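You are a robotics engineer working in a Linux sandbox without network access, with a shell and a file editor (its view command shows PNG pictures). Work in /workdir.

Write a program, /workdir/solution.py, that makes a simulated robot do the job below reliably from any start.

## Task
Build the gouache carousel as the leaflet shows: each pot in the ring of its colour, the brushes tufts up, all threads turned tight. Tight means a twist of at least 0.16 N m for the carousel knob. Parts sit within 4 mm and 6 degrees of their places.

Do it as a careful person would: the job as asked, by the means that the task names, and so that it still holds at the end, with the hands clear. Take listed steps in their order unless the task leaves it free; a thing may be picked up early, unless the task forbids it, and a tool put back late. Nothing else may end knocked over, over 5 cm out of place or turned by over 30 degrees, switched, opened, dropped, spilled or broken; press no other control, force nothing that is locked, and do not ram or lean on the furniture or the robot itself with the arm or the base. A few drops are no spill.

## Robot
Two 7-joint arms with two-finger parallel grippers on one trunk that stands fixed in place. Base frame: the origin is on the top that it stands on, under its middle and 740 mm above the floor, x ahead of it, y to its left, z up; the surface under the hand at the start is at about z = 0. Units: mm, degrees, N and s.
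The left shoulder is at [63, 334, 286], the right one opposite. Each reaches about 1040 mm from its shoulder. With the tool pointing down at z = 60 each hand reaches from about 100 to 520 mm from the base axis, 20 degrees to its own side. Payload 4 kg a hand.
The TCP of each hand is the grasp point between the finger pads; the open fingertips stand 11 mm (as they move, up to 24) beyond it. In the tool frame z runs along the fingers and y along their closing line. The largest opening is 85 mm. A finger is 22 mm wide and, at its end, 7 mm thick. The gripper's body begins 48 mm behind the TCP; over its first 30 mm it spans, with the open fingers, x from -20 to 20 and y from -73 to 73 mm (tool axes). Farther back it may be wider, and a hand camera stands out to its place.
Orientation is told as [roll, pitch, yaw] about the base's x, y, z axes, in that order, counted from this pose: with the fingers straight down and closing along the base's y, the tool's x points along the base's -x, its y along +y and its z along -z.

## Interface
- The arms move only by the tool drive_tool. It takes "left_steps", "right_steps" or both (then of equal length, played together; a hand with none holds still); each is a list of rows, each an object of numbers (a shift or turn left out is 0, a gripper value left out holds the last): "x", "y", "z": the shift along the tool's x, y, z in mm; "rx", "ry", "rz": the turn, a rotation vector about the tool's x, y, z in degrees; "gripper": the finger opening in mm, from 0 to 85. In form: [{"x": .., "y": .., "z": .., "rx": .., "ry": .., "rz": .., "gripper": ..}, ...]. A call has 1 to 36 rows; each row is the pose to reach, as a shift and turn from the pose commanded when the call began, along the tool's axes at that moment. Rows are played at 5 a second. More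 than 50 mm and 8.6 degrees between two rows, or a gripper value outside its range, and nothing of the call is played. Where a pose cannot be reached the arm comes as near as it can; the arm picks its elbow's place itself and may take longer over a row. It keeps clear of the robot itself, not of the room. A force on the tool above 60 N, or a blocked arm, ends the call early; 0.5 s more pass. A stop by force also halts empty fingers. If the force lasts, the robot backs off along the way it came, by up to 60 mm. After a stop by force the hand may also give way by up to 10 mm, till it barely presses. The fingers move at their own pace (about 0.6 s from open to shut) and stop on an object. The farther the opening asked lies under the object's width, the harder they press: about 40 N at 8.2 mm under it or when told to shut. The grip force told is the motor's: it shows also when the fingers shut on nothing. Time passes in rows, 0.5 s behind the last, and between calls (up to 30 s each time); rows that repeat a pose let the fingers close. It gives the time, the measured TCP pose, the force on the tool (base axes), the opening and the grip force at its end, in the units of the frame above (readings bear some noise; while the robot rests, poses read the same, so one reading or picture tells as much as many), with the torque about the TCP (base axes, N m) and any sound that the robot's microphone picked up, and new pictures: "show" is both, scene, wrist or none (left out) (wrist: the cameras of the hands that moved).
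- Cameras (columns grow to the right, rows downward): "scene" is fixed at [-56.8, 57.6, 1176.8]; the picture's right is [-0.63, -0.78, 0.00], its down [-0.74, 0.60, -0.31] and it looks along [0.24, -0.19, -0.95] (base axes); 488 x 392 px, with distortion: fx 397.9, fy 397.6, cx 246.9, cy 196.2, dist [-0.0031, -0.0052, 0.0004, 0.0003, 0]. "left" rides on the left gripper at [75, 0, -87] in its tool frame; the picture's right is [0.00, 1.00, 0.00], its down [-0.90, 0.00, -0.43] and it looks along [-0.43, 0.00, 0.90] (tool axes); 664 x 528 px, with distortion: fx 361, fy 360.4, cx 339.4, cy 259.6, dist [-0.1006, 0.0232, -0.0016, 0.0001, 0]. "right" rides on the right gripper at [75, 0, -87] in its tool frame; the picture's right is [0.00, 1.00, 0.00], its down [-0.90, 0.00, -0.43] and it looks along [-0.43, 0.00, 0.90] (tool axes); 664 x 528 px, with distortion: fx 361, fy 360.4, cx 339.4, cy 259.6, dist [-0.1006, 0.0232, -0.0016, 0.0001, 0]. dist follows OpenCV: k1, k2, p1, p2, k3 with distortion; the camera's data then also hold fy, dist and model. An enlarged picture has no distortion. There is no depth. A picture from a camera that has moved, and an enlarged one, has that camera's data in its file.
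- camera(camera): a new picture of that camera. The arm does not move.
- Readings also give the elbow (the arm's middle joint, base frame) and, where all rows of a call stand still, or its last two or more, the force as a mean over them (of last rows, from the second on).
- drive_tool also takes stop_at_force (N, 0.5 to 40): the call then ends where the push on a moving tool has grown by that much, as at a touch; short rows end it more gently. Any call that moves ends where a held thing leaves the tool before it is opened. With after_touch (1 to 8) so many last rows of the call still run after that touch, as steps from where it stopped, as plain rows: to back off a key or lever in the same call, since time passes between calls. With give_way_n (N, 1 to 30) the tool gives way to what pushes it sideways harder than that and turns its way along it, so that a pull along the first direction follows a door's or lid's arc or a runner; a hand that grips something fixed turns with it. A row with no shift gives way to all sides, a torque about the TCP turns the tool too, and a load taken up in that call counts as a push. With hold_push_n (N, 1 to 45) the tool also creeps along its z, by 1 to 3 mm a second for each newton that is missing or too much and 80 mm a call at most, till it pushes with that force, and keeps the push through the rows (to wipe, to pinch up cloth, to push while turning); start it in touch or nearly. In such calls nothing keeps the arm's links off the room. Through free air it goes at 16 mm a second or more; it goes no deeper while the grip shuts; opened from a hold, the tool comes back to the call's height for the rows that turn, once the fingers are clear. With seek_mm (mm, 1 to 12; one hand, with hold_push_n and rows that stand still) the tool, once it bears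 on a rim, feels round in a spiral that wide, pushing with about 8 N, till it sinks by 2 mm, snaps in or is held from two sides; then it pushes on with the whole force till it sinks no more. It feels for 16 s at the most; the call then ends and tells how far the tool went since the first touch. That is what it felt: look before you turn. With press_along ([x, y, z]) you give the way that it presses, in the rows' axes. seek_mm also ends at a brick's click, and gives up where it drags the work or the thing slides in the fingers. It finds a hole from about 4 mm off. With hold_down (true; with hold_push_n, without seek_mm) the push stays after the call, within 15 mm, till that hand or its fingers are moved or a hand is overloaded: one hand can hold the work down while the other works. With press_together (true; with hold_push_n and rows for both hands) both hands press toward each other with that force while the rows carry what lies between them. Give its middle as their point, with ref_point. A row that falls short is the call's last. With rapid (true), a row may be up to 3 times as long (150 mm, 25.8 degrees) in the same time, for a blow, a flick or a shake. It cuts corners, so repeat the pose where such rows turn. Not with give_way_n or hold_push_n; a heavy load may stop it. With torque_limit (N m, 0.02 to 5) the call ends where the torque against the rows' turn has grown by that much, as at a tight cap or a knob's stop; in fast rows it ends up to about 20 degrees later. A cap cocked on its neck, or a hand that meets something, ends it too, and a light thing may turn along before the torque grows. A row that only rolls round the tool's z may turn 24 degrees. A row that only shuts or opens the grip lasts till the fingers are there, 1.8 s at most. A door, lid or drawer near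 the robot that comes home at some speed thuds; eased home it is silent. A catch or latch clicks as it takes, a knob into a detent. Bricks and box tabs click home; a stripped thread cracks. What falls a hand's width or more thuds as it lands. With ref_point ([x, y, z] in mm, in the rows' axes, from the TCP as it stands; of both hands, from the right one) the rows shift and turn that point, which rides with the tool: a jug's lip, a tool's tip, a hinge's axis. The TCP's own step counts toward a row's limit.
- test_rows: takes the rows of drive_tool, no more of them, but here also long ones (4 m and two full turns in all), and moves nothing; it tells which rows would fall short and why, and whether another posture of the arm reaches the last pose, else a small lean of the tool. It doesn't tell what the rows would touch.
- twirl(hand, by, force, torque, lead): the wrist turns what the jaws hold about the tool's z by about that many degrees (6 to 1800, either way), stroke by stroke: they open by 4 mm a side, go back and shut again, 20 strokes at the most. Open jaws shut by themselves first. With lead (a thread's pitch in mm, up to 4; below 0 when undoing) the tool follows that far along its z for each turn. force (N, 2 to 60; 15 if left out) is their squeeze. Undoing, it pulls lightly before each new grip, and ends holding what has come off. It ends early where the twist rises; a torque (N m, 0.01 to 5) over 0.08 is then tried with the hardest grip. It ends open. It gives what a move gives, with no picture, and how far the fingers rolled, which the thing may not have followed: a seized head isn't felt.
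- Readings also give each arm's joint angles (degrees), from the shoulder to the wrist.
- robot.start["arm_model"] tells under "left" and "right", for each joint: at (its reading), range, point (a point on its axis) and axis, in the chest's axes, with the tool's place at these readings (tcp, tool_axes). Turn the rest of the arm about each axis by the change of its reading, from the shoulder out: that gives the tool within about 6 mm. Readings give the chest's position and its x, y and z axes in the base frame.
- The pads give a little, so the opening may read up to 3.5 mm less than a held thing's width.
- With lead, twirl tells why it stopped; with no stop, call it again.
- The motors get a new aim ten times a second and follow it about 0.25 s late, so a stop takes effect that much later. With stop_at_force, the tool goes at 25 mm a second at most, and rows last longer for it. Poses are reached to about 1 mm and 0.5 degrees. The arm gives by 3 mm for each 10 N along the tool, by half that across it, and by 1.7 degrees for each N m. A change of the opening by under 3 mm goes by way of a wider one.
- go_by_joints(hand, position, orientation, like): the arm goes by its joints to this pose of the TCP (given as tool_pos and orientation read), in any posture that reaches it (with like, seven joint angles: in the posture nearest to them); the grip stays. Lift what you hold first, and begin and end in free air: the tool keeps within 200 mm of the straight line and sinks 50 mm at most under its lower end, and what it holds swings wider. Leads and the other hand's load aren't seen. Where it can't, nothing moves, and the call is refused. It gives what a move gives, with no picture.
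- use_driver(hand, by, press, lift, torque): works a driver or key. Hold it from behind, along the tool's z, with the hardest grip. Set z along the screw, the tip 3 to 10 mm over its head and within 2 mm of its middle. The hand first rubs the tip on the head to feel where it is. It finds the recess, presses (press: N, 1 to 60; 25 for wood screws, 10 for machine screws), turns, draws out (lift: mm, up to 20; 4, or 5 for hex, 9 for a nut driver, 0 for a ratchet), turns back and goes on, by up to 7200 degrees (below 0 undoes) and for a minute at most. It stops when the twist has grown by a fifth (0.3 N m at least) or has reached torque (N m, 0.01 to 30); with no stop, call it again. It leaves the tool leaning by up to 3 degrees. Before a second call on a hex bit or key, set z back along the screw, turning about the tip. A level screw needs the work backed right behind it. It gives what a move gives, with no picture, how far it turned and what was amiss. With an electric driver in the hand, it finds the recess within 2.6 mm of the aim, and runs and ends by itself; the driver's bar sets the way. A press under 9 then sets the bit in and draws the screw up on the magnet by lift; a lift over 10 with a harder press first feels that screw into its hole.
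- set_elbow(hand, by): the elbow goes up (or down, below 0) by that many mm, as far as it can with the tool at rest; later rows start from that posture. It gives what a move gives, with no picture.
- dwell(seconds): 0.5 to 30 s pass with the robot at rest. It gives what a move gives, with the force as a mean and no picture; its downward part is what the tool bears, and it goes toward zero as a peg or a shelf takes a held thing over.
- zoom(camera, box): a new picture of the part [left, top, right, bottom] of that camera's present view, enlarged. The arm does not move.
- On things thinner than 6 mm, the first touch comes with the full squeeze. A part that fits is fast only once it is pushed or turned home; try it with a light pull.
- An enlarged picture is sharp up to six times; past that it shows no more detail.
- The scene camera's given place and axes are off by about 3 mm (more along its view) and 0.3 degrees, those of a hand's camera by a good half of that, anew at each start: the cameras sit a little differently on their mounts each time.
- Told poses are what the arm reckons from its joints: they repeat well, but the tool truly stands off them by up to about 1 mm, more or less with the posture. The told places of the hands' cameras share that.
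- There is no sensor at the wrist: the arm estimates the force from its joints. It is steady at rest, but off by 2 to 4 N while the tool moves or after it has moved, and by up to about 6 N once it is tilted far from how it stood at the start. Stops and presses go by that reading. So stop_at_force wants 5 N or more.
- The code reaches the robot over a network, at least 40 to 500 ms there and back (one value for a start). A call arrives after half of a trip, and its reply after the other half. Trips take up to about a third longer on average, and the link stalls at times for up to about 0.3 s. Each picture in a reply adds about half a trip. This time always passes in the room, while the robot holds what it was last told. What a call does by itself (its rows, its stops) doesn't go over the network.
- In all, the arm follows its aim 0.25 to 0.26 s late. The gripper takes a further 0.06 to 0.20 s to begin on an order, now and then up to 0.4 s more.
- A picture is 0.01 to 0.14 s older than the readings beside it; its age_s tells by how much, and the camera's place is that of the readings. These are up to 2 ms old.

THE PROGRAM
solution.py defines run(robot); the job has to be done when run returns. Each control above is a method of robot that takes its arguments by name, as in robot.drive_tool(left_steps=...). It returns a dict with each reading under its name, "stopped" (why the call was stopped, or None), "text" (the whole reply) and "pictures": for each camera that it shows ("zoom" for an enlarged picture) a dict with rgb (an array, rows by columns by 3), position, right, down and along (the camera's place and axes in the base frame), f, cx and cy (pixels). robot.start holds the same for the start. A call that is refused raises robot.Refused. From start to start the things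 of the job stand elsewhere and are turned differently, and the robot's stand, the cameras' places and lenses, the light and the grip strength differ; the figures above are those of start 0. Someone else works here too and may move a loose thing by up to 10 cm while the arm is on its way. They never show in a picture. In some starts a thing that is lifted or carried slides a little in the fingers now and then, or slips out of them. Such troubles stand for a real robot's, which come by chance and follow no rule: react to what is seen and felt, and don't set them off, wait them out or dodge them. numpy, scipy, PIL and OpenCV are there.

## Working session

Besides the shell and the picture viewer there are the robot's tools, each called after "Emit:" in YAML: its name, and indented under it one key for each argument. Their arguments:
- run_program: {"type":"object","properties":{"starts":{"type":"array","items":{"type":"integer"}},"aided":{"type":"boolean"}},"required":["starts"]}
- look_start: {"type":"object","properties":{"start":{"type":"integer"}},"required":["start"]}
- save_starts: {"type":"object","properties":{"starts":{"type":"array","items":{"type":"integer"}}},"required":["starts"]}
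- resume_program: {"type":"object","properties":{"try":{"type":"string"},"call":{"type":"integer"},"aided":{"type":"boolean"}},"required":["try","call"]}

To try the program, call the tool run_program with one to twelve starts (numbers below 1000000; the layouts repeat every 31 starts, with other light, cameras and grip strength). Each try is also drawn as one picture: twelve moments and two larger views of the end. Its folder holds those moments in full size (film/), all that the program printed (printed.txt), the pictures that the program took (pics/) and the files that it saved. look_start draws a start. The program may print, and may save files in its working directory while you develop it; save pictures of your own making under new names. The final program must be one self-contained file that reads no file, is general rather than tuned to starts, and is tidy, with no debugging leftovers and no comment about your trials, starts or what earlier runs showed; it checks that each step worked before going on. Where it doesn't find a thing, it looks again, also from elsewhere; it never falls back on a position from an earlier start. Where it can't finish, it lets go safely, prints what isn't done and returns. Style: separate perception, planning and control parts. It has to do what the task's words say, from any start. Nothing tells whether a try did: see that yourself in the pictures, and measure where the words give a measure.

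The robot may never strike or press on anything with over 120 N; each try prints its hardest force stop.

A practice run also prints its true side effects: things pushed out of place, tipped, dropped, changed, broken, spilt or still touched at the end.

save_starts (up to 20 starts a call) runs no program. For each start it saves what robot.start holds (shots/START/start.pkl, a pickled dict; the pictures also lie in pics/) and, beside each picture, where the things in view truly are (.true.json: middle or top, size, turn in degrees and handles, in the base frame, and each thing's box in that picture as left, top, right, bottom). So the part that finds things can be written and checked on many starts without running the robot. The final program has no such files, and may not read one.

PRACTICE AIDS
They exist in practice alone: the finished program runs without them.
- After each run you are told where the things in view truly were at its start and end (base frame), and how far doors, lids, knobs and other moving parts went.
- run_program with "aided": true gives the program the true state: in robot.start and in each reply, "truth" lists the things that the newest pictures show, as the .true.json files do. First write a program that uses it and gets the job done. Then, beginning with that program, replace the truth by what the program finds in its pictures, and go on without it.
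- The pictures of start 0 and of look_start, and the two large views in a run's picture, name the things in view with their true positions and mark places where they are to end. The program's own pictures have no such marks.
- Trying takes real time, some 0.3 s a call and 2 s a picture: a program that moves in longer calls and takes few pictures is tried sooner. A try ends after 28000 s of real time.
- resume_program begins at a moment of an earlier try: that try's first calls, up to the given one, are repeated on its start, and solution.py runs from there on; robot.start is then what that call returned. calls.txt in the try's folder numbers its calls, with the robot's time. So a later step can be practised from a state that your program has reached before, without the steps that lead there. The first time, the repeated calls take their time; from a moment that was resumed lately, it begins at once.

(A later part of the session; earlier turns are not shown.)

```bash
cd /workdir && ls -la . src dev && wc -l src/*.py && cat src/1_model.py
```

```text
.:
total 48
drwxr-xr-x 10 agent agent 4096 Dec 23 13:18 .
drwxr-xr-x 22 root  root  4096 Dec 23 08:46 ..
drwxr-xr-x  2 agent agent 4096 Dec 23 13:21 dev
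drwxr-xr-x  2 agent agent 4096 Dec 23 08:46 pics
drwxr-xr-x 33 agent agent 4096 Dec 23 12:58 runs
drwxr-xr-x 33 agent agent 4096 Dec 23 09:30 shots
-rw-r--r--  1 agent agent  854 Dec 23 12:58 solution.py
drwxr-xr-x  2 agent agent 4096 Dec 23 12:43 src
drwxr-xr-x  2 agent agent 4096 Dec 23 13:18 src_v1
drwxr-xr-x  3 agent agent 4096 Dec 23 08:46 start0
drwxr-xr-x  2 agent agent 4096 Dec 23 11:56 view

dev:
total 340
drwxr-xr-x  2 agent agent   4096 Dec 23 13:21 .
drwxr-xr-x 10 agent agent   4096 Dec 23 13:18 ..
-rw-r--r--  1 agent agent   5312 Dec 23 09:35 base.py
-rw-r--r--  1 agent agent    203 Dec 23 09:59 build.py
-rw-r--r--  1 agent agent   3063 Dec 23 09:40 bundle.py
-rw-r--r--  1 agent agent 118369 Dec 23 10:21 colours.pkl
-rw-r--r--  1 agent agent    196 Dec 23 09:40 corr0.pkl
-rw-r--r--  1 agent agent    188 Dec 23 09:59 fake.py
-rw-r--r--  1 agent agent   3231 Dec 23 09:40 geo.py
-rw-r--r--  1 agent agent   1432 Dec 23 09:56 hand.py
-rw-r--r--  1 agent agent  39979 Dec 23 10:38 layouts.pkl
-rw-r--r--  1 agent agent   4243 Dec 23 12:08 load.py
-rw-r--r--  1 agent agent   4527 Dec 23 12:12 log.py
-rw-r--r--  1 agent agent    679 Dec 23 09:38 m.py
-rw-r--r--  1 agent agent    957 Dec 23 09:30 sheet.py
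-rw-r--r--  1 agent agent   1184 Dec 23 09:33 stats.py
-rw-r--r--  1 agent agent   1049 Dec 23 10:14 survey0.py
-rw-r--r--  1 agent agent    841 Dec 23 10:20 t1.py
-rw-r--r--  1 agent agent   1144 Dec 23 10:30 t10.py
-rw-r--r--  1 agent agent    118 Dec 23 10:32 t11.py
-rw-r--r--  1 agent agent    977 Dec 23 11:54 t12.py
-rw-r--r--  1 agent agent   2181 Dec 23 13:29 t13.py
-rw-r--r--  1 agent agent    374 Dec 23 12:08 t14.py
-rw-r--r--  1 agent agent   1291 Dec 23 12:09 t15.py
-rw-r--r--  1 agent agent   1426 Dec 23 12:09 t16.py
-rw-r--r--  1 agent agent   1284 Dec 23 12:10 t17.py
-rw-r--r--  1 agent agent    521 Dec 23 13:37 t18.py
-rw-r--r--  1 agent agent   1424 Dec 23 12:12 t19.py
-rw-r--r--  1 agent agent   1427 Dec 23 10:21 t2.py
-rw-r--r--  1 agent agent    642 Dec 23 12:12 t20.py
-rw-r--r--  1 agent agent   1270 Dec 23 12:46 t21.py
-rw-r--r--  1 agent agent   1128 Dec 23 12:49 t22.py
-rw-r--r--  1 agent agent    703 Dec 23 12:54 t23.py
-rw-r--r--  1 agent agent   1990 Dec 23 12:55 t24.py
-rw-r--r--  1 agent agent    791 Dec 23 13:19 t25.py
-rw-r--r--  1 agent agent    797 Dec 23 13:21 t26.py
-rw-r--r--  1 agent agent    920 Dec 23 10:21 t3.py
-rw-r--r--  1 agent agent    920 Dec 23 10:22 t4.py
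-rw-r--r--  1 agent agent   2243 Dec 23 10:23 t5.py
-rw-r--r--  1 agent agent    908 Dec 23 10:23 t6.py
-rw-r--r--  1 agent agent   1210 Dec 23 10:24 t7.py
-rw-r--r--  1 agent agent    312 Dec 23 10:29 t8.py
-rw-r--r--  1 agent agent   1427 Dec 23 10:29 t9.py
-rw-r--r--  1 agent agent    661 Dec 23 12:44 v.py
-rw-r--r--  1 agent agent    854 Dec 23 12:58 x_knob.py

src:
total 140
drwxr-xr-x  2 agent agent  4096 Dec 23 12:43 .
drwxr-xr-x 10 agent agent  4096 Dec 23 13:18 ..
-rw-r--r--  1 agent agent 14508 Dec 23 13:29 1_model.py
-rw-r--r--  1 agent agent 41908 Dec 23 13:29 2_perception.py
-rw-r--r--  1 agent agent 36971 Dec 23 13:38 3_planning.py
-rw-r--r--  1 agent agent  8635 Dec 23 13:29 4_control.py
-rw-r--r--  1 agent agent 17262 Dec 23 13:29 5_job.py
   329 src/1_model.py
   741 src/2_perception.py
   657 src/3_planning.py
   190 src/4_control.py
   378 src/5_job.py
  2295 total
"""Builds the gouache carousel with two arms.

Parts of this file: model (what the parts and the robot look like), perception
(pictures to poses), planning (grasps, views and paths), control (moving a hand)
and the job itself. Lengths are in mm and angles in degrees unless a name says
otherwise.
"""
import contextlib
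import copy
import functools
import itertools
import math
from collections import namedtuple

import cv2
import numpy as np
from scipy.spatial.transform import Rotation

# =============================================================================
# Model
# =============================================================================

X, Y, UP = np.eye(3)


class Trouble(Exception):
    """A step did not work out; it may be tried again after a new look."""


class Slipped(Trouble):
    """The held thing has left the fingers."""


class NoWay(Trouble):
    """No free pose or path was found."""


class Missing(Trouble):
    """A part was looked for everywhere in vain."""


def unit(v):
    v = np.asarray(v, float)
    return v / np.maximum(np.linalg.norm(v, axis=-1, keepdims=True), 1e-9)


def heading(angle):
    a = np.radians(angle)
    return np.stack([np.cos(a), np.sin(a), np.zeros_like(a)], -1)


def azimuth(v):
    return np.degrees(np.arctan2(v[..., 1], v[..., 0]))


def angle_between(a, b):
    return np.degrees(np.arccos(np.clip((unit(a) * unit(b)).sum(-1), -1, 1)))


def turn(axis, angle):
    """Rotation matrices about one axis, for one angle or for an array of them."""
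    x, y, z = unit(axis)
    k = np.array([[0, -z, y], [z, 0, -x], [-y, x, 0]])
    a = np.radians(np.asarray(angle, float))[..., None, None]
    return np.eye(3) + np.sin(a) * k + (1 - np.cos(a)) * (k @ k)


def swing(a, b):
    """The least rotation that takes direction a to direction b."""
    axis = np.cross(a, b)
    if np.linalg.norm(axis) < 1e-9:
        axis = np.cross(a, [0.8, 0.6, 0.0])
    return turn(axis, angle_between(a, b))


class Pose:
    """A place and three axes (the columns of R); both may be stacks of poses."""

    def __init__(self, p, R=None):
        self.p = np.array(p, float)
        self.R = np.eye(3) if R is None else np.array(R, float)

    def __matmul__(self, other):
        return Pose(self.p + (self.R @ other.p[..., None])[..., 0], self.R @ other.R)

    def __getitem__(self, index):
        return Pose(self.p[index], self.R[index])

    def inverse(self):
        back = np.swapaxes(self.R, -1, -2)
        return Pose(-(back @ self.p[..., None])[..., 0], back)

    def apply(self, points):
        points = np.asarray(points, float)
        if points.ndim == 1:
            return self.p + self.R @ points
        return self.p[..., None, :] + points @ np.swapaxes(self.R, -1, -2)

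    def shifted(self, by):
        return Pose(self.p + by, self.R)

    def raised(self, by):
        return self.shifted(by * UP)

    @property
    def axis(self):
        return self.R[..., 2]


def tool_axes(yaw, tilt=0.0):
    """Fingers down with the camera towards yaw, then the tips leant to the camera's side."""
    return turn(UP, yaw) @ np.diag([1.0, -1.0, -1.0]) @ turn(Y, tilt)


# The parts. Each has its origin in the middle of its foot and z along its axis.
POT_RADIUS, POT_HEIGHT = 17.0, 40.0
CUP_RADIUS, CUP_HEIGHT = 21.0, 40.0
KNOB_RADIUS, KNOB_HEIGHT, THREAD_PITCH = 19.0, 36.0, 1.25
TIGHT_TWIST = 0.16
BEARING_RADIUS, BEARING_HEIGHT = 27.0, 10.0
BASE_RADIUS, BASE_HEIGHT, SPINDLE_SHOULDER, SPINDLE_TOP = 75.0, 14.0, 74.0, 86.0
WHEEL_RADIUS, WHEEL_FLOOR, HUB_RADIUS, HUB_HEIGHT = 130.0, 6.0, 20.0, 50.0
WHEEL_LEVEL = BASE_HEIGHT + BEARING_HEIGHT
BRUSH_RADIUS, BRUSH_HANDLE, BRUSH_LENGTH = 4.2, 126.0, 179.0
RACK_PLATE, BRUSH_ON_RACK = 4.0, 16.0
LEAFLET_WIDTH, LEAFLET_DEPTH, LEAFLET_HEIGHT = 425.0, 144.0, 268.0
TABLE_LENGTH, TABLE_DEPTH = 1200.0, 810.0

# The wheel's seats in its own frame: middle, outer radius and height of the rim.
RING_COLOURS = ("scarlet", "orange", "gold", "lemon", "white", "black",
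                "umber", "green", "turquoise", "cobalt", "violet", "rose")
SEATS = {colour: (106.0 * heading(30.0 * i), 21.5, 19.0) for i, colour in enumerate(RING_COLOURS)}
SEATS.update({f"cup ring {i}": (52.0 * heading(a), 25.5, 16.0) for i, a in enumerate((215.0, 325.0))})
SEATS.update({f"tube {i}": (58.0 * heading(a), 9.0, 42.0) for i, a in enumerate((90.0, 50.0, 130.0))})
CUP_SEATS = [name for name in SEATS if name.startswith("cup")]
TUBES = [name for name in SEATS if name.startswith("tube")]
# The seats on the spindle, each with its height over the table.
SPINDLE_SEATS = {"on the base": BASE_HEIGHT, "on the bearing": WHEEL_LEVEL, "on the thread": SPINDLE_SHOULDER}
POT_ORDER = ("scarlet", "orange", "gold", "lemon", "turquoise", "cobalt",
             "violet", "rose", "white", "black", "umber", "green")

# Solids as cylinders along the part's z: (x, y, radius, from, to).
SOLIDS = {
    "pot": [(0, 0, POT_RADIUS, 0, POT_HEIGHT)],
    "cup": [(0, 0, CUP_RADIUS, 0, CUP_HEIGHT)],
    "knob": [(0, 0, KNOB_RADIUS, 0, KNOB_HEIGHT)],
    "bearing": [(0, 0, BEARING_RADIUS, 0, BEARING_HEIGHT)],
    "base": [(0, 0, BASE_RADIUS, 0, BASE_HEIGHT), (0, 0, 6.0, 0, SPINDLE_TOP)],
    "wheel": [(0, 0, WHEEL_RADIUS, 0, WHEEL_FLOOR), (0, 0, HUB_RADIUS, 0, HUB_HEIGHT)]
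    + [(at[0], at[1], radius, 0, rim) for at, radius, rim in SEATS.values()],
    "brush": [(0, 0, BRUSH_RADIUS, 0, BRUSH_LENGTH)],
    "rack": [(x, y, 6.5, 0, 19.0) for x in (26.0, 126.0) for y in range(-45, 46, 6)],
}

# Edges that a picture can show. Circles are (x, y, radius, z, sort); the sort tells from
# where one is seen sharply. Walls are (radius, z, radius, z) and show as two side lines.
CIRCLES = {
    "pot": [(0, 0, 16.8, 39.5, "top"), (0, 0, 16.9, 29, "band"), (0, 0, 16.2, 10.5, "band"), (0, 0, 16.1, 2.3, "band"),
            (0, 0, 15.7, 0.3, "sole")],
    "cup": [(0, 0, 21, 40, "rim"), (0, 0, 19, 40, "mouth"), (0, 0, 20.8, 0.5, "foot")],
    "knob": [(0, 0, 18.5, 32, "top"), (0, 0, 18.5, 18, "foot"), (0, 0, 12.3, 0, "sole"), (0, 0, 14.5, 36, "crown")],
    "bearing": [(0, 0, 27.1, 10, "rim"), (0, 0, 27.1, 0, "foot"), (0, 0, 6.4, 8.5, "mouth")],
    "base": [(0, 0, 74.8, 12, "top"), (0, 0, 74.8, 0, "foot")],
    "wheel": [(0, 0, HUB_RADIUS, HUB_HEIGHT, "rim")]
    + [(at[0], at[1], radius, rim, "top") for at, radius, rim in SEATS.values()]
    + [(at[0], at[1], radius, WHEEL_FLOOR, "band") for at, radius, rim in SEATS.values()]
    + [(*SEATS[name][0][:2], 16.7, 17.5, "mouth") for name in RING_COLOURS]
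    + [(*SEATS[name][0][:2], 21.6, 14.2, "mouth") for name in CUP_SEATS],
    "brush": [(0, 0, 3.0, 0, "foot"), (0, 0, 4.2, BRUSH_HANDLE, "band"), (0, 0, 3.55, 152, "band")],
}
WALLS = {
    "pot": [(17, 30, 17, 39), (16.2, 3, 16.2, 24)],
    "cup": [(21, 2, 21, 38)],
    "knob": [(18.5, 19, 18.5, 31), (12.2, 1, 12.2, 8)],
    "brush": [(3, 0.5, 4, 2.5), (4.2, 4, 4.2, 124), (3.6, 153, 4.3, 159), (4.3, 161, 3, 169), (2.9, 170, 1, 179)],
}

# Skins as shapes turned round (x, y): rows of radius, z and the paint from there on (None for the part's own).
SKINS = {
    "pot": [(0, 0, [(0, 0, "white"), (16, 0, "white"), (16.2, 2.3, None), (16.2, 10.5, "white"), (16.2, 29, None),
                    (17, 29, None), (17, 40, None), (0, 40, None)])],
    "cup": [(0, 0, [(0, 0, "glaze"), (21, 0, "glaze"), (21, 40, "glaze"), (19, 40, None), (0, 40, None)])],
    "knob": [(0, 0, [(0, 0, None), (12.2, 0, None), (12.2, 18, None), (18.5, 18, None), (18.5, 32, None),
                     (14.5, 36, None), (0, 36, None)])],
    "bearing": [(0, 0, [(6.4, 0, None), (27, 0, None), (27, 10, None), (6.4, 10, None)])],
    "base": [(0, 0, [(75, 0, None), (75, 14, None), (6, 14, None)]),
             (0, 0, [(6, 14, "steel"), (6, SPINDLE_TOP, "steel"), (0, SPINDLE_TOP, None)])],
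    "wheel": [(0, 0, [(WHEEL_RADIUS, 0, None), (WHEEL_RADIUS, WHEEL_FLOOR, None), (HUB_RADIUS, WHEEL_FLOOR, None)]),
              (0, 0, [(HUB_RADIUS, WHEEL_FLOOR, "beech"), (HUB_RADIUS, HUB_HEIGHT, "beech"), (7, HUB_HEIGHT, None)])]
    + [(at[0], at[1], [(r, z, name if name in RING_COLOURS else "beech") for r, z in
                       ((radius, WHEEL_FLOOR), (radius, rim), (radius - 4.5, rim), (radius - 4.5, WHEEL_FLOOR))])
       for name, (at, radius, rim) in SEATS.items()],
    "brush": [(0, 0, [(4.2, 0, None), (4.2, BRUSH_HANDLE, "steel"), (3.6, 152, "umber"), (4.3, 160, "umber"), (1, 179, None)])],
    "rack": [(x, y, [(32, RACK_PLATE, "white"), (0, RACK_PLATE, None)]) for x in (26, 76, 126) for y in (-25, 25)],
}

# Colours without glare, in a light in which the table looks like WOOD.
WOOD = np.array([160.0, 130.0, 92.0])
PAINTS = {
    "scarlet": (186, 42, 40), "orange": (212, 96, 42), "gold": (184, 136, 44), "lemon": (210, 188, 42),
    "white": (216, 205, 192), "black": (42, 42, 42), "umber": (100, 62, 42), "green": (48, 130, 52),
    "turquoise": (36, 140, 138), "cobalt": (44, 64, 152), "violet": (104, 50, 132), "rose": (210, 104, 132),
    "knob": (152, 42, 38), "cup": (40, 56, 62), "bearing": (190, 175, 144), "base": (44, 44, 46),
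    "brush": (36, 84, 66), "wheel": (104, 106, 108), "glaze": (124, 156, 168), "steel": (170, 164, 152),
    "beech": (190, 155, 110), "wood": tuple(WOOD),
}
PAINT_NAMES = list(PAINTS)
Skin = namedtuple("Skin", "points normals areas paints shapes")


@functools.lru_cache(maxsize=None)
def skin(kind, paint, step):
    """Points about a step apart on a part, each with its normal, its area, its paint and the number of its shape."""
    rings = []
    for shape, (x, y, rows) in enumerate(SKINS[kind]):
        for (r0, z0, name), (r1, z1, _) in zip(rows, rows[1:]):
            length = math.hypot(r1 - r0, z1 - z0)
            count = max(1, round(length / step))
            for share in (np.arange(count) + 0.5) / count:
                radius = r0 + share * (r1 - r0)
                around = max(6, round(2 * math.pi * radius / step))
                out = heading((np.arange(around) + 0.38 * len(rings)) * 360.0 / around)
                rings.append(([x, y, z0 + share * (z1 - z0)] + radius * out, ((z1 - z0) * out + (r0 - r1) * UP) / length,
                              np.full(around, 2 * math.pi * radius * length / count / around),
                              np.full(around, PAINT_NAMES.index(name or paint)), np.full(around, shape)))
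    return Skin(*(np.concatenate(column) for column in zip(*rings)))


class Thing:
    """One part: its pose (None while it is unknown or in a hand) and, once built in, its seat."""

    def __init__(self, kind, name=None, seats=(), paint=None, pose=None):
        self.kind, self.name, self.seats, self.paint = kind, name or kind, seats, paint or kind
        self.pose = pose
        self.seat = None
        self.last_seen = None

    def at(self, pose):
        """A stand-in for this part at another pose."""
        return Thing(self.kind, self.name, self.seats, self.paint, pose)

    def lose(self):
        if self.pose is not None:
            self.last_seen, self.pose, self.seat = self.middle, None, None

    @property
    def lost(self):
        """Whether it has gone from where it was seen, and so may now lie in any way."""
        return self.pose is None and self.last_seen is not None

    @property
    def radius(self):
        return SOLIDS[self.kind][0][2]

    @property
    def height(self):
        return max(solid[4] for solid in SOLIDS[self.kind])

    @property
    def middle(self):
        return self.pose.apply([0, 0, self.height / 2])

    @property
    def upright(self):
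        return self.pose.axis[2] > 0.94

    @property
    def standing(self):
        """Whether it stands squarely on the table."""
        return self.pose.axis[2] > 0.9999 and abs(self.pose.p[2]) < 0.1

    @property
    def lowest(self):
        """The height of its lowest point."""
        x, y, radius, low, high = SOLIDS[self.kind][0]
        return self.pose.apply([[x, y, low], [x, y, high]])[:, 2].min() - radius * math.hypot(*self.pose.axis[:2])

    def balls(self):
        """Balls (x, y, z, radius) in the part's frame that together stand for its skin."""
        out = []
        for x, y, radius, low, high in SOLIDS[self.kind]:
            size = min(radius, (high - low) / 2, 8.0)
            count = max(1, min(24, int((radius - size) * 2 * math.pi / 12)))
            for z in np.linspace(low + size, high - size, max(1, int((high - low) / 12))):
                for offset in (radius - size) * heading(np.arange(count) * 360.0 / count):
                    out.append((x + offset[0], y + offset[1], z, size))
        return np.array(out)


# The hand, in the tool's frame.
CAMERA_SLANT = 25.5
CAMERA_MOUNT = Pose([75.0, 0.0, -87.0], turn(Y, -CAMERA_SLANT) @ turn(UP, 90))
FULL_OPENING, FINGER_WIDTH = 85.0, 22.0


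def placed(balls, pose):
    """Balls (x, y, z, radius) taken from a pose's own frame to the outer one."""
    return np.column_stack([pose.apply(balls[:, :3]), balls[:, 3]])


def finger_reach(opening):
    """How far the fingertips stand beyond the TCP at this opening."""
    return math.sqrt(57.15 ** 2 - (opening / 2 - 5.2) ** 2) - 32.3


def hand_balls(opening):
    """Balls (x, y, z, radius) that together stand for the hand at this opening."""
    tip, half = finger_reach(opening), opening / 2
    out = []
    for side in (-1, 1):
        out += [(x, side * (half + 3.5), tip - z, 3.5)
                for x in (-7.5, 0, 7.5) for z in (3.5, 10, 17, 25, 34)]
        out += [(x, side * (half + y), tip - 1.5, 1.5) for x in (-9.5, 9.5) for y in (1.5, 5.5)]
        out += [(x, side * (half + 10), tip - z, 4.2) for x in (-4, 4) for z in (10, 17, 25, 34)]
        knuckle = np.array([half + 27, tip - 51])
        crank = np.array([56.5 + opening * 0.085, -62 - opening * 0.26])
        for x in (-7, 7):
            out += [(x, side * (half + y), tip - 47, 8) for y in (9, 19)]
            out += [(x, side * y, z, 8) for y, z in np.linspace(knuckle, crank, 5)]
        for y, z in np.linspace([half + 9, tip - 53], [13, -72], 3):
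            out += [(x, side * y, z, 7.5) for x in (-12, 12)]
        out += [(0, side * 8, -67, 20), (0, side * 24, -82, 20)]
        out += [(x, side * 14, -53, 6) for x in (-14, 14)]
        out += [(-42, side * 7, z, 15) for z in (-94, -108)]
        out += [(82, side * 4, -98, 20), (60, side * 28, -150, 21)]
    out += [(50, 0, -114, 10), (60, 0, -150, 21)]
    out += [(x, y, -108, 12) for x, y, _ in 27 * heading(np.arange(8) * 45.0)]
    out += [(0, 0, -z, 40) for z in range(135, 290, 30)]
    return np.array(out, float)
```

```bash
cd /workdir && cat src/0_*.py 2>/dev/null; cat src/2_perception.py
```

```text
# =============================================================================
# Perception
# =============================================================================

GAMMA = 2.2


class View:
    """One picture with its camera, and the pixels that the robot itself covers."""

    def __init__(self, picture, tool, mount, blockers):
        self.tool, self.pose = tool, tool @ mount
        self.focal = np.array([picture["f"], picture.get("fy", picture["f"])])
        self.centre = np.array([picture["cx"], picture["cy"]])
        self.dist = np.array(picture.get("dist", np.zeros(5)), float)
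        self.rgb = cv2.GaussianBlur(np.asarray(picture["rgb"], np.float32), (0, 0), 0.7)
        self.tone = np.log(self.rgb + 0.25 * np.median(self.rgb) + 4)
        self.linear = cv2.GaussianBlur((np.float32(picture["rgb"]) / np.median(self.rgb + 1)) ** GAMMA, (0, 0), 0.7)
        self.size = np.array(self.rgb.shape[1::-1])
        grid = np.stack(np.meshgrid(*(np.arange(1.5, n, 4) for n in self.size)), -1)
        self.coarse_rays = self.rays(grid)
        self.clear = np.ones(grid.shape[:2], bool)
        self.coarse_rgb = self.sample(self.rgb, grid)
        self.coarse_places = self.pose.p + self.coarse_rays * self.pose.p[2] / np.maximum(-self.coarse_rays[..., 2:], 1e-3)
        self.cover(blockers)
        self.find_table(self.coarse_places, self.coarse_rgb)

    def find_table(self, places, colours):
        """Picks out the wood of the table, which tells the colour of the light."""
        red, green, blue = np.moveaxis(np.log(colours + 2), -1, 0)
        warmth = red - blue
        wooden = (self.clear & (np.abs(places[..., 0] - 320) < 360) & (np.abs(places[..., 1]) < 700)
                  & (np.abs(warmth - 0.6) < 0.4) & (np.abs(red - green - 0.38 * warmth) < 0.09) & (colours[..., 0] < 250))
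        if wooden.sum() < 50:
            wooden = np.ones_like(wooden)
        wooden &= warmth > np.percentile(warmth[wooden], 60) - 0.2
        self.wood_places, self.wood_colours = places[wooden], colours[wooden]

    def light(self, point=None):
        """By how much each channel is brighter than in the model's light, near a point or overall."""
        colours = self.wood_colours
        if point is not None:
            distance = np.linalg.norm(self.wood_places[:, :2] - point[:2], axis=1)
            colours = colours[distance < max(75, np.percentile(distance, 3))]
        return np.median(colours, 0) / WOOD

    def cover(self, balls):
        """Marks the pixels in which these balls (x, y, z, radius) lie as hidden."""
        to = balls[:, :3] - self.pose.p
        tangent2 = (to ** 2).sum(1) - balls[:, 3] ** 2
        ahead = (to @ self.pose.axis > 0) & (tangent2 > 400)
        cones = (to[ahead] / np.sqrt(tangent2[ahead, None])).astype(np.float32)
        self.clear &= (self.coarse_rays.astype(np.float32) @ cones.T).max(-1, initial=0) < 1

    def rays(self, pixels):
        lens = np.array([[self.focal[0], 0, self.centre[0]], [0, self.focal[1], self.centre[1]], [0, 0, 1]])
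        flat = cv2.undistortPoints(np.reshape(pixels, (-1, 1, 2)).astype(float), lens, self.dist)
        flat = flat.reshape(np.shape(pixels))
        return unit(np.concatenate([flat, np.ones_like(flat[..., :1])], -1)) @ self.pose.R.T

    def project(self, points):
        """Pixels of the points; those behind or far beside the camera land outside the picture."""
        local = (points - self.pose.p) @ self.pose.R
        x, y = (local[..., i] / np.maximum(local[..., 2], 1.0) for i in (0, 1))
        r2 = np.minimum(x * x + y * y, 3.0)
        k1, k2, p1, p2, k3 = self.dist
        gain = 1 + r2 * (k1 + r2 * (k2 + r2 * k3))
        bent = np.stack([x * gain + 2 * p1 * x * y + p2 * (r2 + 2 * x * x),
                         y * gain + 2 * p2 * x * y + p1 * (r2 + 2 * y * y)], -1)
        return np.where(((local[..., 2] > 1) & (r2 < 3))[..., None], bent * self.focal + self.centre, -999.0)

    def shows(self, pixels):
        inside = ((pixels > 1) & (pixels < self.size - 2)).all(-1)
        column, row = (np.clip(pixels[..., i], 0, self.size[i] - 1).astype(int) // 4 for i in (0, 1))
        return inside & self.clear[row, column]

    def covers(self, points):
        """How well the picture shows each of the points, from 0 to 1."""
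        return self.shows(self.project(points)) * np.clip(steepness(self, points) / 0.25, 0, 1)

    def sample(self, image, pixels):
        maps = np.reshape(pixels, (-1, pixels.shape[-2], 2)).astype(np.float32)
        return cv2.remap(image, maps, None, cv2.INTER_LINEAR, borderMode=cv2.BORDER_REPLICATE).reshape(
            pixels.shape[:-1] + image.shape[2:])

    def colours(self, points):
        """The colours at those of the points that the picture shows."""
        pixels = self.project(np.reshape(points, (-1, 3)))
        return self.sample(self.rgb, pixels)[self.shows(pixels)]


class Sheet:
    """A level grid over the table, on which pictures are laid out as seen from straight above."""

    def __init__(self, low, high, step):
        self.step = step
        self.xs, self.ys = (np.arange(a, b, step) for a, b in zip(low, high))
        self.points = np.stack([*np.meshgrid(self.xs, self.ys, indexing="ij"),
                                np.zeros((len(self.xs), len(self.ys)))], -1).astype(np.float32)

    def lay(self, view, image, level):
        """The image on the plane at that level, and where the picture shows the plane."""
        pixels = view.project(self.points + level * UP)
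        return view.sample(image, pixels), view.shows(pixels)

    def peaks(self, score, least, apart):
        """Places (x, y, 0) and values of the score's local maxima, best first."""
        width = 2 * int(apart / self.step) + 1
        top = (score >= cv2.dilate(score, np.ones((width, width), np.uint8))) & (score > least)
        order = np.argsort(-score[top])
        return self.points[top][order].astype(float), score[top][order]


def steepness(view, points):
    """How much a view counts at these points: less from afar and at a slant."""
    to = view.pose.p - points
    distance = np.linalg.norm(to, axis=-1)
    return (np.maximum(to[..., 2], 0) / distance) ** 4 * 300 / np.maximum(distance, 200)


def roundness(views, sheet, level, radius):
    """For each cell, the share of a circle round it that runs along edges in the pictures."""
    reach = int(radius / sheet.step) + 4
    offset = np.arange(-reach, reach + 1)[:, None] + 1j * np.arange(-reach, reach + 1)
    ring = np.exp(-0.5 * ((np.abs(offset) - radius / sheet.step) / 0.7) ** 2)
    ring /= ring.sum()
    phase = np.exp(2j * np.angle(offset))
    total, weight = 0.0, 0.02
    for view in views:
        tone, shown = sheet.lay(view, view.tone, level)
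        shown = cv2.erode(shown.astype(np.float32), np.ones((3, 3)))
        gx, gy = (cv2.Sobel(tone, cv2.CV_32F, *order) / 8 for order in ((0, 1), (1, 0)))
        xx, yy, xy = ((a * b).sum(-1) for a, b in ((gx, gx), (gy, gy), (gx, gy)))
        gain = shown / (xx + yy + 0.04 ** 2)
        along = sum(cv2.filter2D(field * gain, -1, ring * part, borderType=cv2.BORDER_CONSTANT)
                    for field, part in ((xx - yy, phase.real), (2 * xy, phase.imag)))
        share = cv2.filter2D(shown, -1, ring, borderType=cv2.BORDER_CONSTANT)
        counts = steepness(view, sheet.points + level * UP) * np.clip(2.5 * share - 1.5, 0, 1)
        total = total + counts * along / np.maximum(share, 0.5)
        weight = weight + counts
    return (total / weight).astype(np.float32)


def outline(kind, eye):
    """Points on the edges of a part that the eye (in the part's frame) can see, and their tangents."""
    points, tangents = [], []
    for x, y, radius, z, sort in CIRCLES[kind]:
        count = int(np.clip(2.4 * radius, 16, 150))
        out = heading(np.arange(count) * 360.0 / count)
        on = np.array([x, y, z]) + radius * out
        facing, above = (out * unit(eye - on)).sum(1), eye[2] > z
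        seen = {"rim": (facing < 0.5) == above if above else facing > 0.05,
                "top": facing < 0.03 if above else facing > 0.05,
                "foot": facing > 0.2 if above else facing < 0,
                "sole": facing > 0.7 if above else facing < 0,
                "crown": (facing > 0.7) != above if abs(eye[2] - z) < 0.6 * math.hypot(*eye[:2]) else facing > 1,
                "band": facing > 0.2, "mouth": (facing > -0.03) & above}[sort]
        points.append(on[seen])
        tangents.append(np.cross(UP, out[seen]))
    aside = math.hypot(eye[0], eye[1])
    for r0, z0, r1, z1 in WALLS.get(kind, ()):
        if aside > max(1.5 * r0, 0.3 * abs(eye[2] - z0)):
            for out in heading(azimuth(eye) + np.array([-1, 1]) * math.degrees(math.acos(r0 / aside))):
                a, b = r0 * out + z0 * UP, r1 * out + z1 * UP
                points.append(np.linspace(a, b, 2 + int((z1 - z0) / 2.5)))
                tangents.append(np.broadcast_to(unit(b - a), points[-1].shape))
    return np.vstack(points), np.vstack(tangents)


def screened(points, eye, things, owner=None):
    """Which of the points a part hides from the eye. The points' owner hides none that lie in it."""
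    out = np.zeros(len(points), bool)
    for thing in things:
        back = thing.pose.inverse()
        x, y, radius, low, high = np.array(SOLIDS[thing.kind], float).T
        local = back.apply(points)
        ray = back.apply(eye) - local
        dx, dy, z = local[:, :1] - x, local[:, 1:2] - y, local[:, 2:]
        climb = np.where(np.abs(ray[:, 2:]) < 1e-6, 1e-6, ray[:, 2:])
        enter, leave = np.sort([(low - z) / climb, (high - z) / climb], 0).clip(0, 1)
        nearest = -(dx * ray[:, :1] + dy * ray[:, 1:2]) / np.maximum((ray[:, :2] ** 2).sum(1), 1e-6)[:, None]
        share = np.clip(nearest, enter, leave)
        crosses = (leave > enter) & (np.hypot(dx + share * ray[:, :1], dy + share * ray[:, 1:2]) < radius + 1)
        sunk = high - 2.5 if thing is not owner else low - 1.5
        inside = (np.hypot(dx, dy) < radius + 1.5) & (z > sunk) & (z < high + 1.5)
        out |= (crosses & ~inside).any(1)
    return out


def match_edges(view, thing, others, reach):
    """Looks for the picture's edges up to reach mm from the thing's outline.

    Gives the outline's points, how each moves across its edge in the picture (pixels for
    each mm), how far off the edge lies (pixels) and how clear it is (0 to 1)."""
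    eye = view.pose.p
    points, tangents = outline(thing.kind, thing.pose.inverse().apply(eye))
    points, tangents = thing.pose.apply(points), tangents @ thing.pose.R.T
    pixels = view.project(points)
    normals = unit(view.project(points + 0.1 * tangents) - pixels)[:, ::-1] * [1, -1]
    scale = view.focal[0] / np.linalg.norm(thing.middle - eye)
    window = max(reach * scale, 1.5)
    steps = np.arange(-math.ceil(2 * window) - 2, math.ceil(2 * window) + 3) / 2
    lines = pixels[:, None] + steps[:, None] * normals[:, None]
    keep = view.shows(lines[:, [0, len(steps) // 2, -1]]).all(1) & ~screened(points, eye, [thing, *others], thing)
    points, pixels, normals, lines = points[keep], pixels[keep], normals[keep], lines[keep]
    if not len(points):
        return points, points, np.zeros(0), np.zeros(0)
    profile = view.sample(view.linear, lines)
    slope, contrast = (np.linalg.norm(a[:, 2:] - a[:, :-2], axis=2) for a in (profile, profile ** (0.5 / GAMMA)))
    peak = (slope[:, 1:-1] >= slope[:, 2:]) & (slope[:, 1:-1] >= slope[:, :-2])
    merit = peak * contrast[:, 1:-1] ** 2 / (contrast[:, 1:-1] ** 2 + 0.03 ** 2)
    best = (merit * np.exp(-0.5 * (steps[2:-2] / window) ** 2)).argmax(1)
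    rows = np.arange(len(points))
    before, at, after = (slope[rows, best + i] for i in range(3))
    offsets = steps[2:-2][best] + 0.25 * (after - before) / np.maximum(2 * at - before - after, abs(after - before) + 1e-9)
    rates = np.stack([((view.project(points + 0.1 * e) - pixels) * normals).sum(1) / 0.1 for e in np.eye(3)], 1)
    return points, rates, offsets, merit[rows, best]


def fit(views, thing, spread, axes=np.eye(3), others=(), reaches=(4, 2.5, 1.2, 0.8), mount_spread=None):
    """Moves the thing's pose onto the edges in the views; gives the share of its outline that is borne out.

    The spread tells how far it may be off: shifts along the axes, then turns about them.
    With mount_spread the camera's own place on the hand is corrected too."""
    spread = np.r_[spread, np.zeros(6) if mount_spread is None else mount_spread] * np.tile(np.repeat([1, np.pi / 180], 3), 2)
    moved, support = np.zeros(12), 0.0
    for reach in reaches:
        rows, offsets, clarity, slack = [], [], [], []
        pivot = thing.middle
        for view in views:
            points, rates, offset, clear = match_edges(view, thing, others, reach)
            camera = view.pose
            rows.append(np.hstack([rates @ axes, np.cross(points - pivot, rates) @ axes,
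                                   -rates @ camera.R, -np.cross(points - camera.p, rates) @ camera.R]) * spread)
            offsets.append(offset)
            clarity.append(clear)
            slack.append(np.maximum(0.5, 0.3 * reach * np.linalg.norm(rates, axis=1)))
        rows, offsets, clarity, slack = (np.concatenate(a) for a in (rows, offsets, clarity, slack))
        if len(rows) < 12:
            return 0.0
        step = np.zeros(12)
        for ease in (3, 2, 1, 1, 1):
            weights = clarity / (1 + ((offsets - rows @ step) / (ease * slack)) ** 2) ** 2 / (2 * slack) ** 2
            step = np.linalg.solve((rows.T * weights) @ rows + np.eye(12), (rows.T * weights) @ offsets - moved)
        moved += step
        support = np.mean(clarity * (np.abs(offsets - rows @ step) < 2 * slack))
        shift, twist, camera_shift, camera_twist = (step * spread).reshape(4, 3)
        R = Rotation.from_rotvec(axes @ twist).as_matrix()
        thing.pose = Pose(pivot + axes @ shift + R @ (thing.pose.p - pivot), R @ thing.pose.R)
        for view in views:
            view.pose = view.pose @ Pose(camera_shift, Rotation.from_rotvec(camera_twist).as_matrix())
    return support


def disc(inner, outer, count=40):
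    """Points spread evenly over a level ring or disc round the origin."""
    share = (np.arange(count) + 0.5) / count
    return np.sqrt(inner ** 2 + (outer ** 2 - inner ** 2) * share)[:, None] * heading(np.arange(count) * 137.508)


def paint_misfit(colours, name, shade=0.11, matt=20):
    """How badly each colour fits a paint, allowing for glare and for so much more or less light."""
    glare = np.array([0, 0.004, 0.01, 0.02, 0.035, 0.055, 0.08, 0.12, 0.18, 0.28])
    expected = np.log(np.power(PAINTS[name], GAMMA) + glare[:, None] * np.power(PAINTS["white"], GAMMA)) / GAMMA
    off = np.log(np.asarray(colours) + 1)[..., None, :] - expected
    weights = np.exp(2 * expected) / (np.exp(2 * expected) + 70.0 ** 2)
    brighter = (off * weights).sum(-1) / weights.sum(-1)
    tint = ((off - brighter[..., None]) ** 2 * weights).sum(-1)
    return (tint / 0.045 ** 2 + 3 * np.log1p((brighter / shade) ** 2 / 3) + matt * glare).min(-1)
< truncated lines 270-485 >
... 1))
    across = unit(np.cross(axes, random.normal(0, 1, axes.shape)))
    turns = np.stack([across, np.cross(axes, across), axes], -1)

    def poses(middles, turns):
        return Pose(middles - thing.height / 2 * turns[..., 2], turns)

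    scores = resemblance(clues, thing, poses(middles, turns))
    lever = math.hypot(thing.radius, thing.height / 2) * 0.6
    for count, step in zip((40,) * 6 + (20,) * 8, np.geomspace(7, 0.8, 14)):
        best = np.argsort(-scores)[:count]
        middles, turns, scores = middles[best], turns[best], scores[best]
        steps = step * random.uniform(0.2, 1, (count, 20, 1))
        new_middles = middles[:, None] + steps * random.normal(0, 1, (count, 20, 3))
        new_turns = Rotation.from_rotvec((steps / lever * random.normal(0, 1, (count, 20, 3))).reshape(-1, 3)).as_matrix()
        new_turns = new_turns.reshape(count, 20, 3, 3) @ turns[:, None]
        new_middles[:, :2], new_turns[:, :2] = middles[:, None], turns[:, None] @ turn(X, [0, 180])
        new_scores = resemblance(clues, thing, poses(new_middles, new_turns))
        best = np.arange(count), new_scores.argmax(1)
        middles, turns, scores = new_middles[best], new_turns[best], new_scores[best]
    chosen = []
    for i in np.argsort(-scores):
        if all(np.linalg.norm(middles[i] - middles[j]) + lever * np.linalg.norm(turns[i, :, 2] - turns[j, :, 2]) > 4 for j in chosen):
            chosen.append(i)
    return [poses(middles[i], turns[i] @ flip) for i in chosen[:4] for flip in turn(X, [0, 180])]


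class World:
    """What is known of the parts, kept up to date from pictures."""

    # For each kind that stands: the height and radius of its top edge, and where its colour shows.
    TOPS = {"pot": (40.0, 17.0, disc(0, 11)), "cup": (40.0, 20.5, disc(0, 14)),
            "knob": (32.0, 18.3, disc(0, 10) + 4 * UP), "bearing": (10.0, 27.0, disc(11, 22)),
            "base": (12.0, BASE_RADIUS, disc(30, 65))}

    def __init__(self):
        self.base, self.rack = Thing("base"), Thing("rack", "brush rack")
        self.bearing = Thing("bearing", "bearing ring", ["on the base"])
        self.wheel = Thing("wheel", "wheel", ["on the bearing"])
        self.knob = Thing("knob", "knob", ["on the thread"])
        self.cups = [Thing("cup", "rinsing cup", CUP_SEATS) for _ in CUP_SEATS]
        self.pots = [Thing("pot", f"{colour} pot", [colour], colour) for colour in POT_ORDER]
        self.brushes = [Thing("brush", "brush", TUBES) for _ in TUBES]
        self.parts = [self.base, self.bearing, self.wheel, self.knob, *self.cups, *self.pots, *self.brushes]
        self.things = self.parts + [self.rack]
        self.table = np.array([[-80.0, -800.0], [760.0, 850.0]])

    def known(self, but=None):
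        return [thing for thing in self.things if thing.pose is not None and thing is not but]

    def on_table(self, place, margin=0.0):
        return (place[..., :2] > self.table[0] + margin).all(-1) & (place[..., :2] < self.table[1] - margin).all(-1)

    def seat_pose(self, seat):
        """Where the foot of a part is when it sits in this seat."""
        if seat in SEATS:
            return Pose(self.wheel.pose.apply(SEATS[seat][0] + WHEEL_FLOOR * UP))
        return Pose(self.base.pose.p + SPINDLE_SEATS[seat] * UP)

    def free_seats(self, thing):
        """The seats that the thing could go into now."""
        below = self.base if thing in (self.bearing, self.wheel) else self.wheel
        if below.pose is None or (below is self.wheel and below.seat is None):
            return []
        return [seat for seat in thing.seats if all(part.seat != seat for part in self.parts)]

    def reseat(self):
        """Lets the parts that are built in follow the base and the wheel."""
        for thing in self.parts:
            if thing.seat is not None and thing is not self.wheel:
                thing.pose = self.seat_pose(thing.seat)

    def shows(self, views, thing):
        """Whether one of the views has a good sight of the place where the thing should be."""
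        if thing.kind == "brush":
            points = thing.pose.apply(np.linspace(0, BRUSH_HANDLE, 20)[:, None] * UP)
        elif thing.upright:
            points = thing.pose.apply(disc(thing.radius, thing.radius) + SOLIDS[thing.kind][0][4] * UP)
        else:
            points = thing.middle + disc(0, thing.radius + 5)
        others = self.known(but=thing)
        return any(steepness(view, thing.middle) > 0.15
                   and np.mean(view.shows(view.project(points)) & ~screened(points, view.pose.p, others)) > 0.9
                   for view in views)

    def update(self, views, centre=None, span=300.0):
        """Checks the loose parts against the views and notes new ones; one that should show and does not is lost."""
        low, high = self.table if centre is None else np.clip([centre[:2] - span, centre[:2] + span], *self.table)
        sheet = Sheet(low - 30, high + 30, 2.0)
        loose = [thing for thing in self.parts if thing.seat is None and not thing.lost]
        if self.bearing.seat is not None:
            loose.remove(self.base)
        expected = [thing for thing in loose if thing.pose is not None and self.shows(views, thing)
                    and (thing.middle[:2] > low).all() and (thing.middle[:2] < high).all()]
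        standing = [thing for thing in loose if thing.pose is None or thing.standing]
        found = self.find_wheel(views, sheet) if self.wheel.pose is None and self.wheel in loose else []
        for kinds in (["base"], ["pot", "cup", "knob", "bearing"]):
            found += self.find_standing(views, sheet, [thing for thing in standing if thing.kind in kinds])
        found += self.find_brushes(views, sheet)
        for thing in expected:
            if thing.kind not in self.TOPS or not thing.standing or thing not in found and thing.kind != "pot":
                if self.still_there(views, thing):
                    found.append(thing)
            if thing not in found:
                thing.lose()
        return found

    def find_wheel(self, views, sheet):
        wheel = self.wheel
        for place in sheet.peaks(roundness(views, sheet, WHEEL_FLOOR, WHEEL_RADIUS), 0.3, 60)[0][:3]:
            guess = wheel.at(Pose(place, turn(UP, wheel_turn(views, place))))
            if fit_on_table(views, guess) > 0.4:
                wheel.pose = guess.pose
                return [wheel]
        return []

    def still_there(self, views, thing):
        guess = thing.at(thing.pose)
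        if fit_on_table(views, guess, self.known(but=thing)) < 0.45:
            return False
        thing.pose = guess.pose
        return True

    def find_standing(self, views, sheet, sought):
        """Matches round top edges and their colours with the parts sought, surest match first."""
        matches = []
        large = [thing for thing in (self.wheel, self.base) if thing.pose is not None and thing not in sought]
        for kind in sorted({thing.kind for thing in sought}):
            things = [thing for thing in sought if thing.kind == kind]
            level, radius, patch = self.TOPS[kind]
            for place, score in zip(*sheet.peaks(roundness(views, sheet, level, radius), 0.42, 20)):
                if not self.on_table(place) or any(
                        np.hypot(*(place - thing.pose.p)[:2]) < thing.radius + 5 for thing in large):
                    continue
                misfits = colour_misfits(views, place + level * UP + patch, [thing.paint for thing in things],
                                         0.3 if kind in ("cup", "base") else 0.11)
                for thing, misfit in zip(things, misfits):
                    cost = misfit + 30 * max(0.8 - score, 0)
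                    if thing.pose is not None:
                        cost += -6 if np.linalg.norm(place - thing.pose.p) < 8 else 100
                    matches.append((cost, thing, place))
        found = []
        for cost, thing, place in sorted(matches, key=lambda match: match[0]):
            if cost > 17 or thing in found or any(
                    np.linalg.norm(place - other.pose.p) < 0.8 * (thing.radius + other.radius) for other in found):
                continue
            guess = thing.at(Pose(place))
            if fit_on_table(views, guess, self.known(but=thing)) < (0.3 if thing.pose is None else 0.2):
                continue
            if thing.pose is None or self.shows(views, thing):
                thing.pose = guess.pose
            found.append(thing)
        return found

    def find_brushes(self, views, sheet):
        """Finds the brushes that have not been seen yet, and by them their rack."""
        missing, found = [brush for brush in self.brushes if brush.pose is None and not brush.lost], []
        for level in (BRUSH_ON_RACK, BRUSH_RADIUS):
            for pose in brush_guesses(views, sheet, level)[:6] if missing else ():
                guess = Thing("brush", pose=pose)
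                if (missing and over_rack(views, pose) == (level == BRUSH_ON_RACK) and fit_on_table(views, guess) > 0.3
                        and all(np.linalg.norm(guess.middle - other.middle) > 25 for other in self.known(but=self.rack))):
                    found.append(missing.pop())
                    found[-1].pose = guess.pose
        racked = [brush for brush in self.brushes if brush.pose is not None and abs(brush.pose.p[2] - BRUSH_ON_RACK) < 1]
        if found and racked:
            self.rack.pose = Pose(np.mean([brush.pose.p for brush in racked], 0) * [1, 1, 0],
                                  turn(UP, azimuth(sum(brush.pose.axis for brush in racked))))
        return found

    def recognise(self, clues, thing, place):
        """The likeliest pose of a thing near the place, its merit by colours and edges, and its lead over unlike poses."""
        seats = [self.seat_pose(seat) for seat in self.free_seats(thing) if thing is not self.wheel]
        views, others, results = [clue.view for clue in clues], self.known(but=thing), []
        for pose in likely_poses(clues, thing, place) + [seat for seat in seats if np.linalg.norm(seat.p - place) < 80]:
            guess = thing.at(pose)
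            support = fit(views, guess, [3, 3, 3, 6, 6, 6], others=others, reaches=(4, 2.5, 1.5, 1.2, 0.8, 0.6))
            results.append((min(resemblance(clues, guess, guess.pose) + support, 2.4 * support), guess.pose))
        merit, pose = max(results, key=lambda result: result[0])
        unlike = [worth for worth, other in results if 40 < angle_between(other.axis, pose.axis) < (140 if thing is self.bearing else 181)]
        return pose, merit, merit - max(unlike, default=0.0)

    def accept(self, clues, thing, pose):
        """Notes a recognised part; a pot is taken for the one whose colour it shows best."""
        if thing.kind == "pot":
            thing = max((pot for pot in self.pots if pot.seat is None),
                        key=lambda pot: resemblance(clues, pot, pose) + 0.12 * (pot.pose is None))
        thing.pose = pose
        self.settle(thing)

    def settle(self, thing):
        """Takes a part that is all but in a seat, or all but squarely on the table, to be just so."""
        if thing.kind == "bearing" and thing.pose.axis[2] < 0:
            thing.pose = thing.pose @ Pose(thing.height * UP, turn(X, 180))
        slant = angle_between(thing.pose.axis, UP)
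        square = 90 * round(slant / 90)
        if abs(slant - square) < (2 if thing.kind in ("brush", "wheel") else 6):
            axis = turn(UP, azimuth(thing.pose.axis)) @ turn(Y, square) @ UP
            level = thing.at(Pose(thing.middle - thing.height / 2 * axis, swing(thing.pose.axis, axis) @ thing.pose.R))
            if abs(level.lowest) < 3:
                thing.pose = level.pose.raised(-level.lowest)
        for seat in self.free_seats(thing):
            if thing is not self.knob and slant < 4 and np.linalg.norm(thing.pose.p - self.seat_pose(seat).p) < 3:
                thing.seat = seat
                self.reseat()

    def refine(self, view, thing, whole):
        """Pins down a thing that a hand is about to take; whole, all round it is looked over too."""
        known = self.known()
        found = self.update([view], thing.middle, 160.0) if whole else []
        if thing not in found and (thing.pose is None or not self.still_there([view], thing)):
            thing.lose()
        for other in known:
            if other.lost:
                raise Trouble(f"the {other.name} is not where it was")

    def shows_wheel(self, view):
        rings = self.wheel.pose.apply(np.array([SEATS[colour][0] + 19 * UP for colour in RING_COLOURS]))
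        return np.mean(view.covers(rings) > 0.3) > 0.4

    def track(self, view, carried=()):
        """Follows the carousel: its base or, once that is on, its wheel, which is free to turn."""
        body, level = (self.wheel, WHEEL_LEVEL) if self.wheel.seat is not None else (self.base, 0.0)
        others = self.known(but=body) + list(carried)

        def places():
            yield body.pose.p * [1, 1, 0]
            sheet = Sheet(body.pose.p[:2] - 280, body.pose.p[:2] + 280, 2.0)
            yield from sheet.peaks(roundness([view], sheet, level + SOLIDS[body.kind][0][4], body.radius), 0.3, 60)[0][:2]

        for place in places():
            angles = [azimuth(body.pose.R[:, 0])]
            if body is self.wheel:
                angles.append(wheel_turn([view], place + level * UP))
                if angle_between(*heading(np.array(angles))) > 8:
                    del angles[0]
            for angle in angles:
                guess = body.at(Pose(place + level * UP, turn(UP, angle)))
                spread = [3, 3, 0.7, 0.3, 0.3, 3] if body is self.wheel else [3, 3, 0.5, 0, 0, 0]
                if fit([view], guess, spread, others=others, reaches=(4, 2.5, 1.2, 0.8, 0.5)) > 0.4:
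                    self.base.pose = Pose(guess.pose.p - level * UP)
                    body.pose = guess.pose
                    self.reseat()
                    return
        raise Trouble("the carousel was not seen clearly")

    def knob_on_spindle(self, view):
        """Whether the view shows the knob on the spindle, however far it is turned down."""
        return any(fit([view], self.knob.at(self.knob.pose.raised(rise)), [1, 1, 3, 2, 2, 0]) > 0.42 for rise in (0, 4, 8))

    def looks_seated(self, view, thing):
        """Whether the view shows a built-in part where it belongs, and the right way up."""
        guess = thing.at(thing.pose)
        support = fit([view], guess, [0.7, 0.7, 3, 1, 1, 0], others=self.known(but=thing), reaches=(3, 2, 1.2, 0.8))
        clues = [Clues(view, self, thing)]
        upright, inverted = (resemblance(clues, thing, thing.pose @ flip) for flip in (Pose(0 * UP), Pose(thing.height * UP, turn(X, 180))))
        return support > 0.42 and -4 < guess.pose.p[2] - thing.pose.p[2] < 2.2 and upright > max(inverted - 0.1, -0.15)
```

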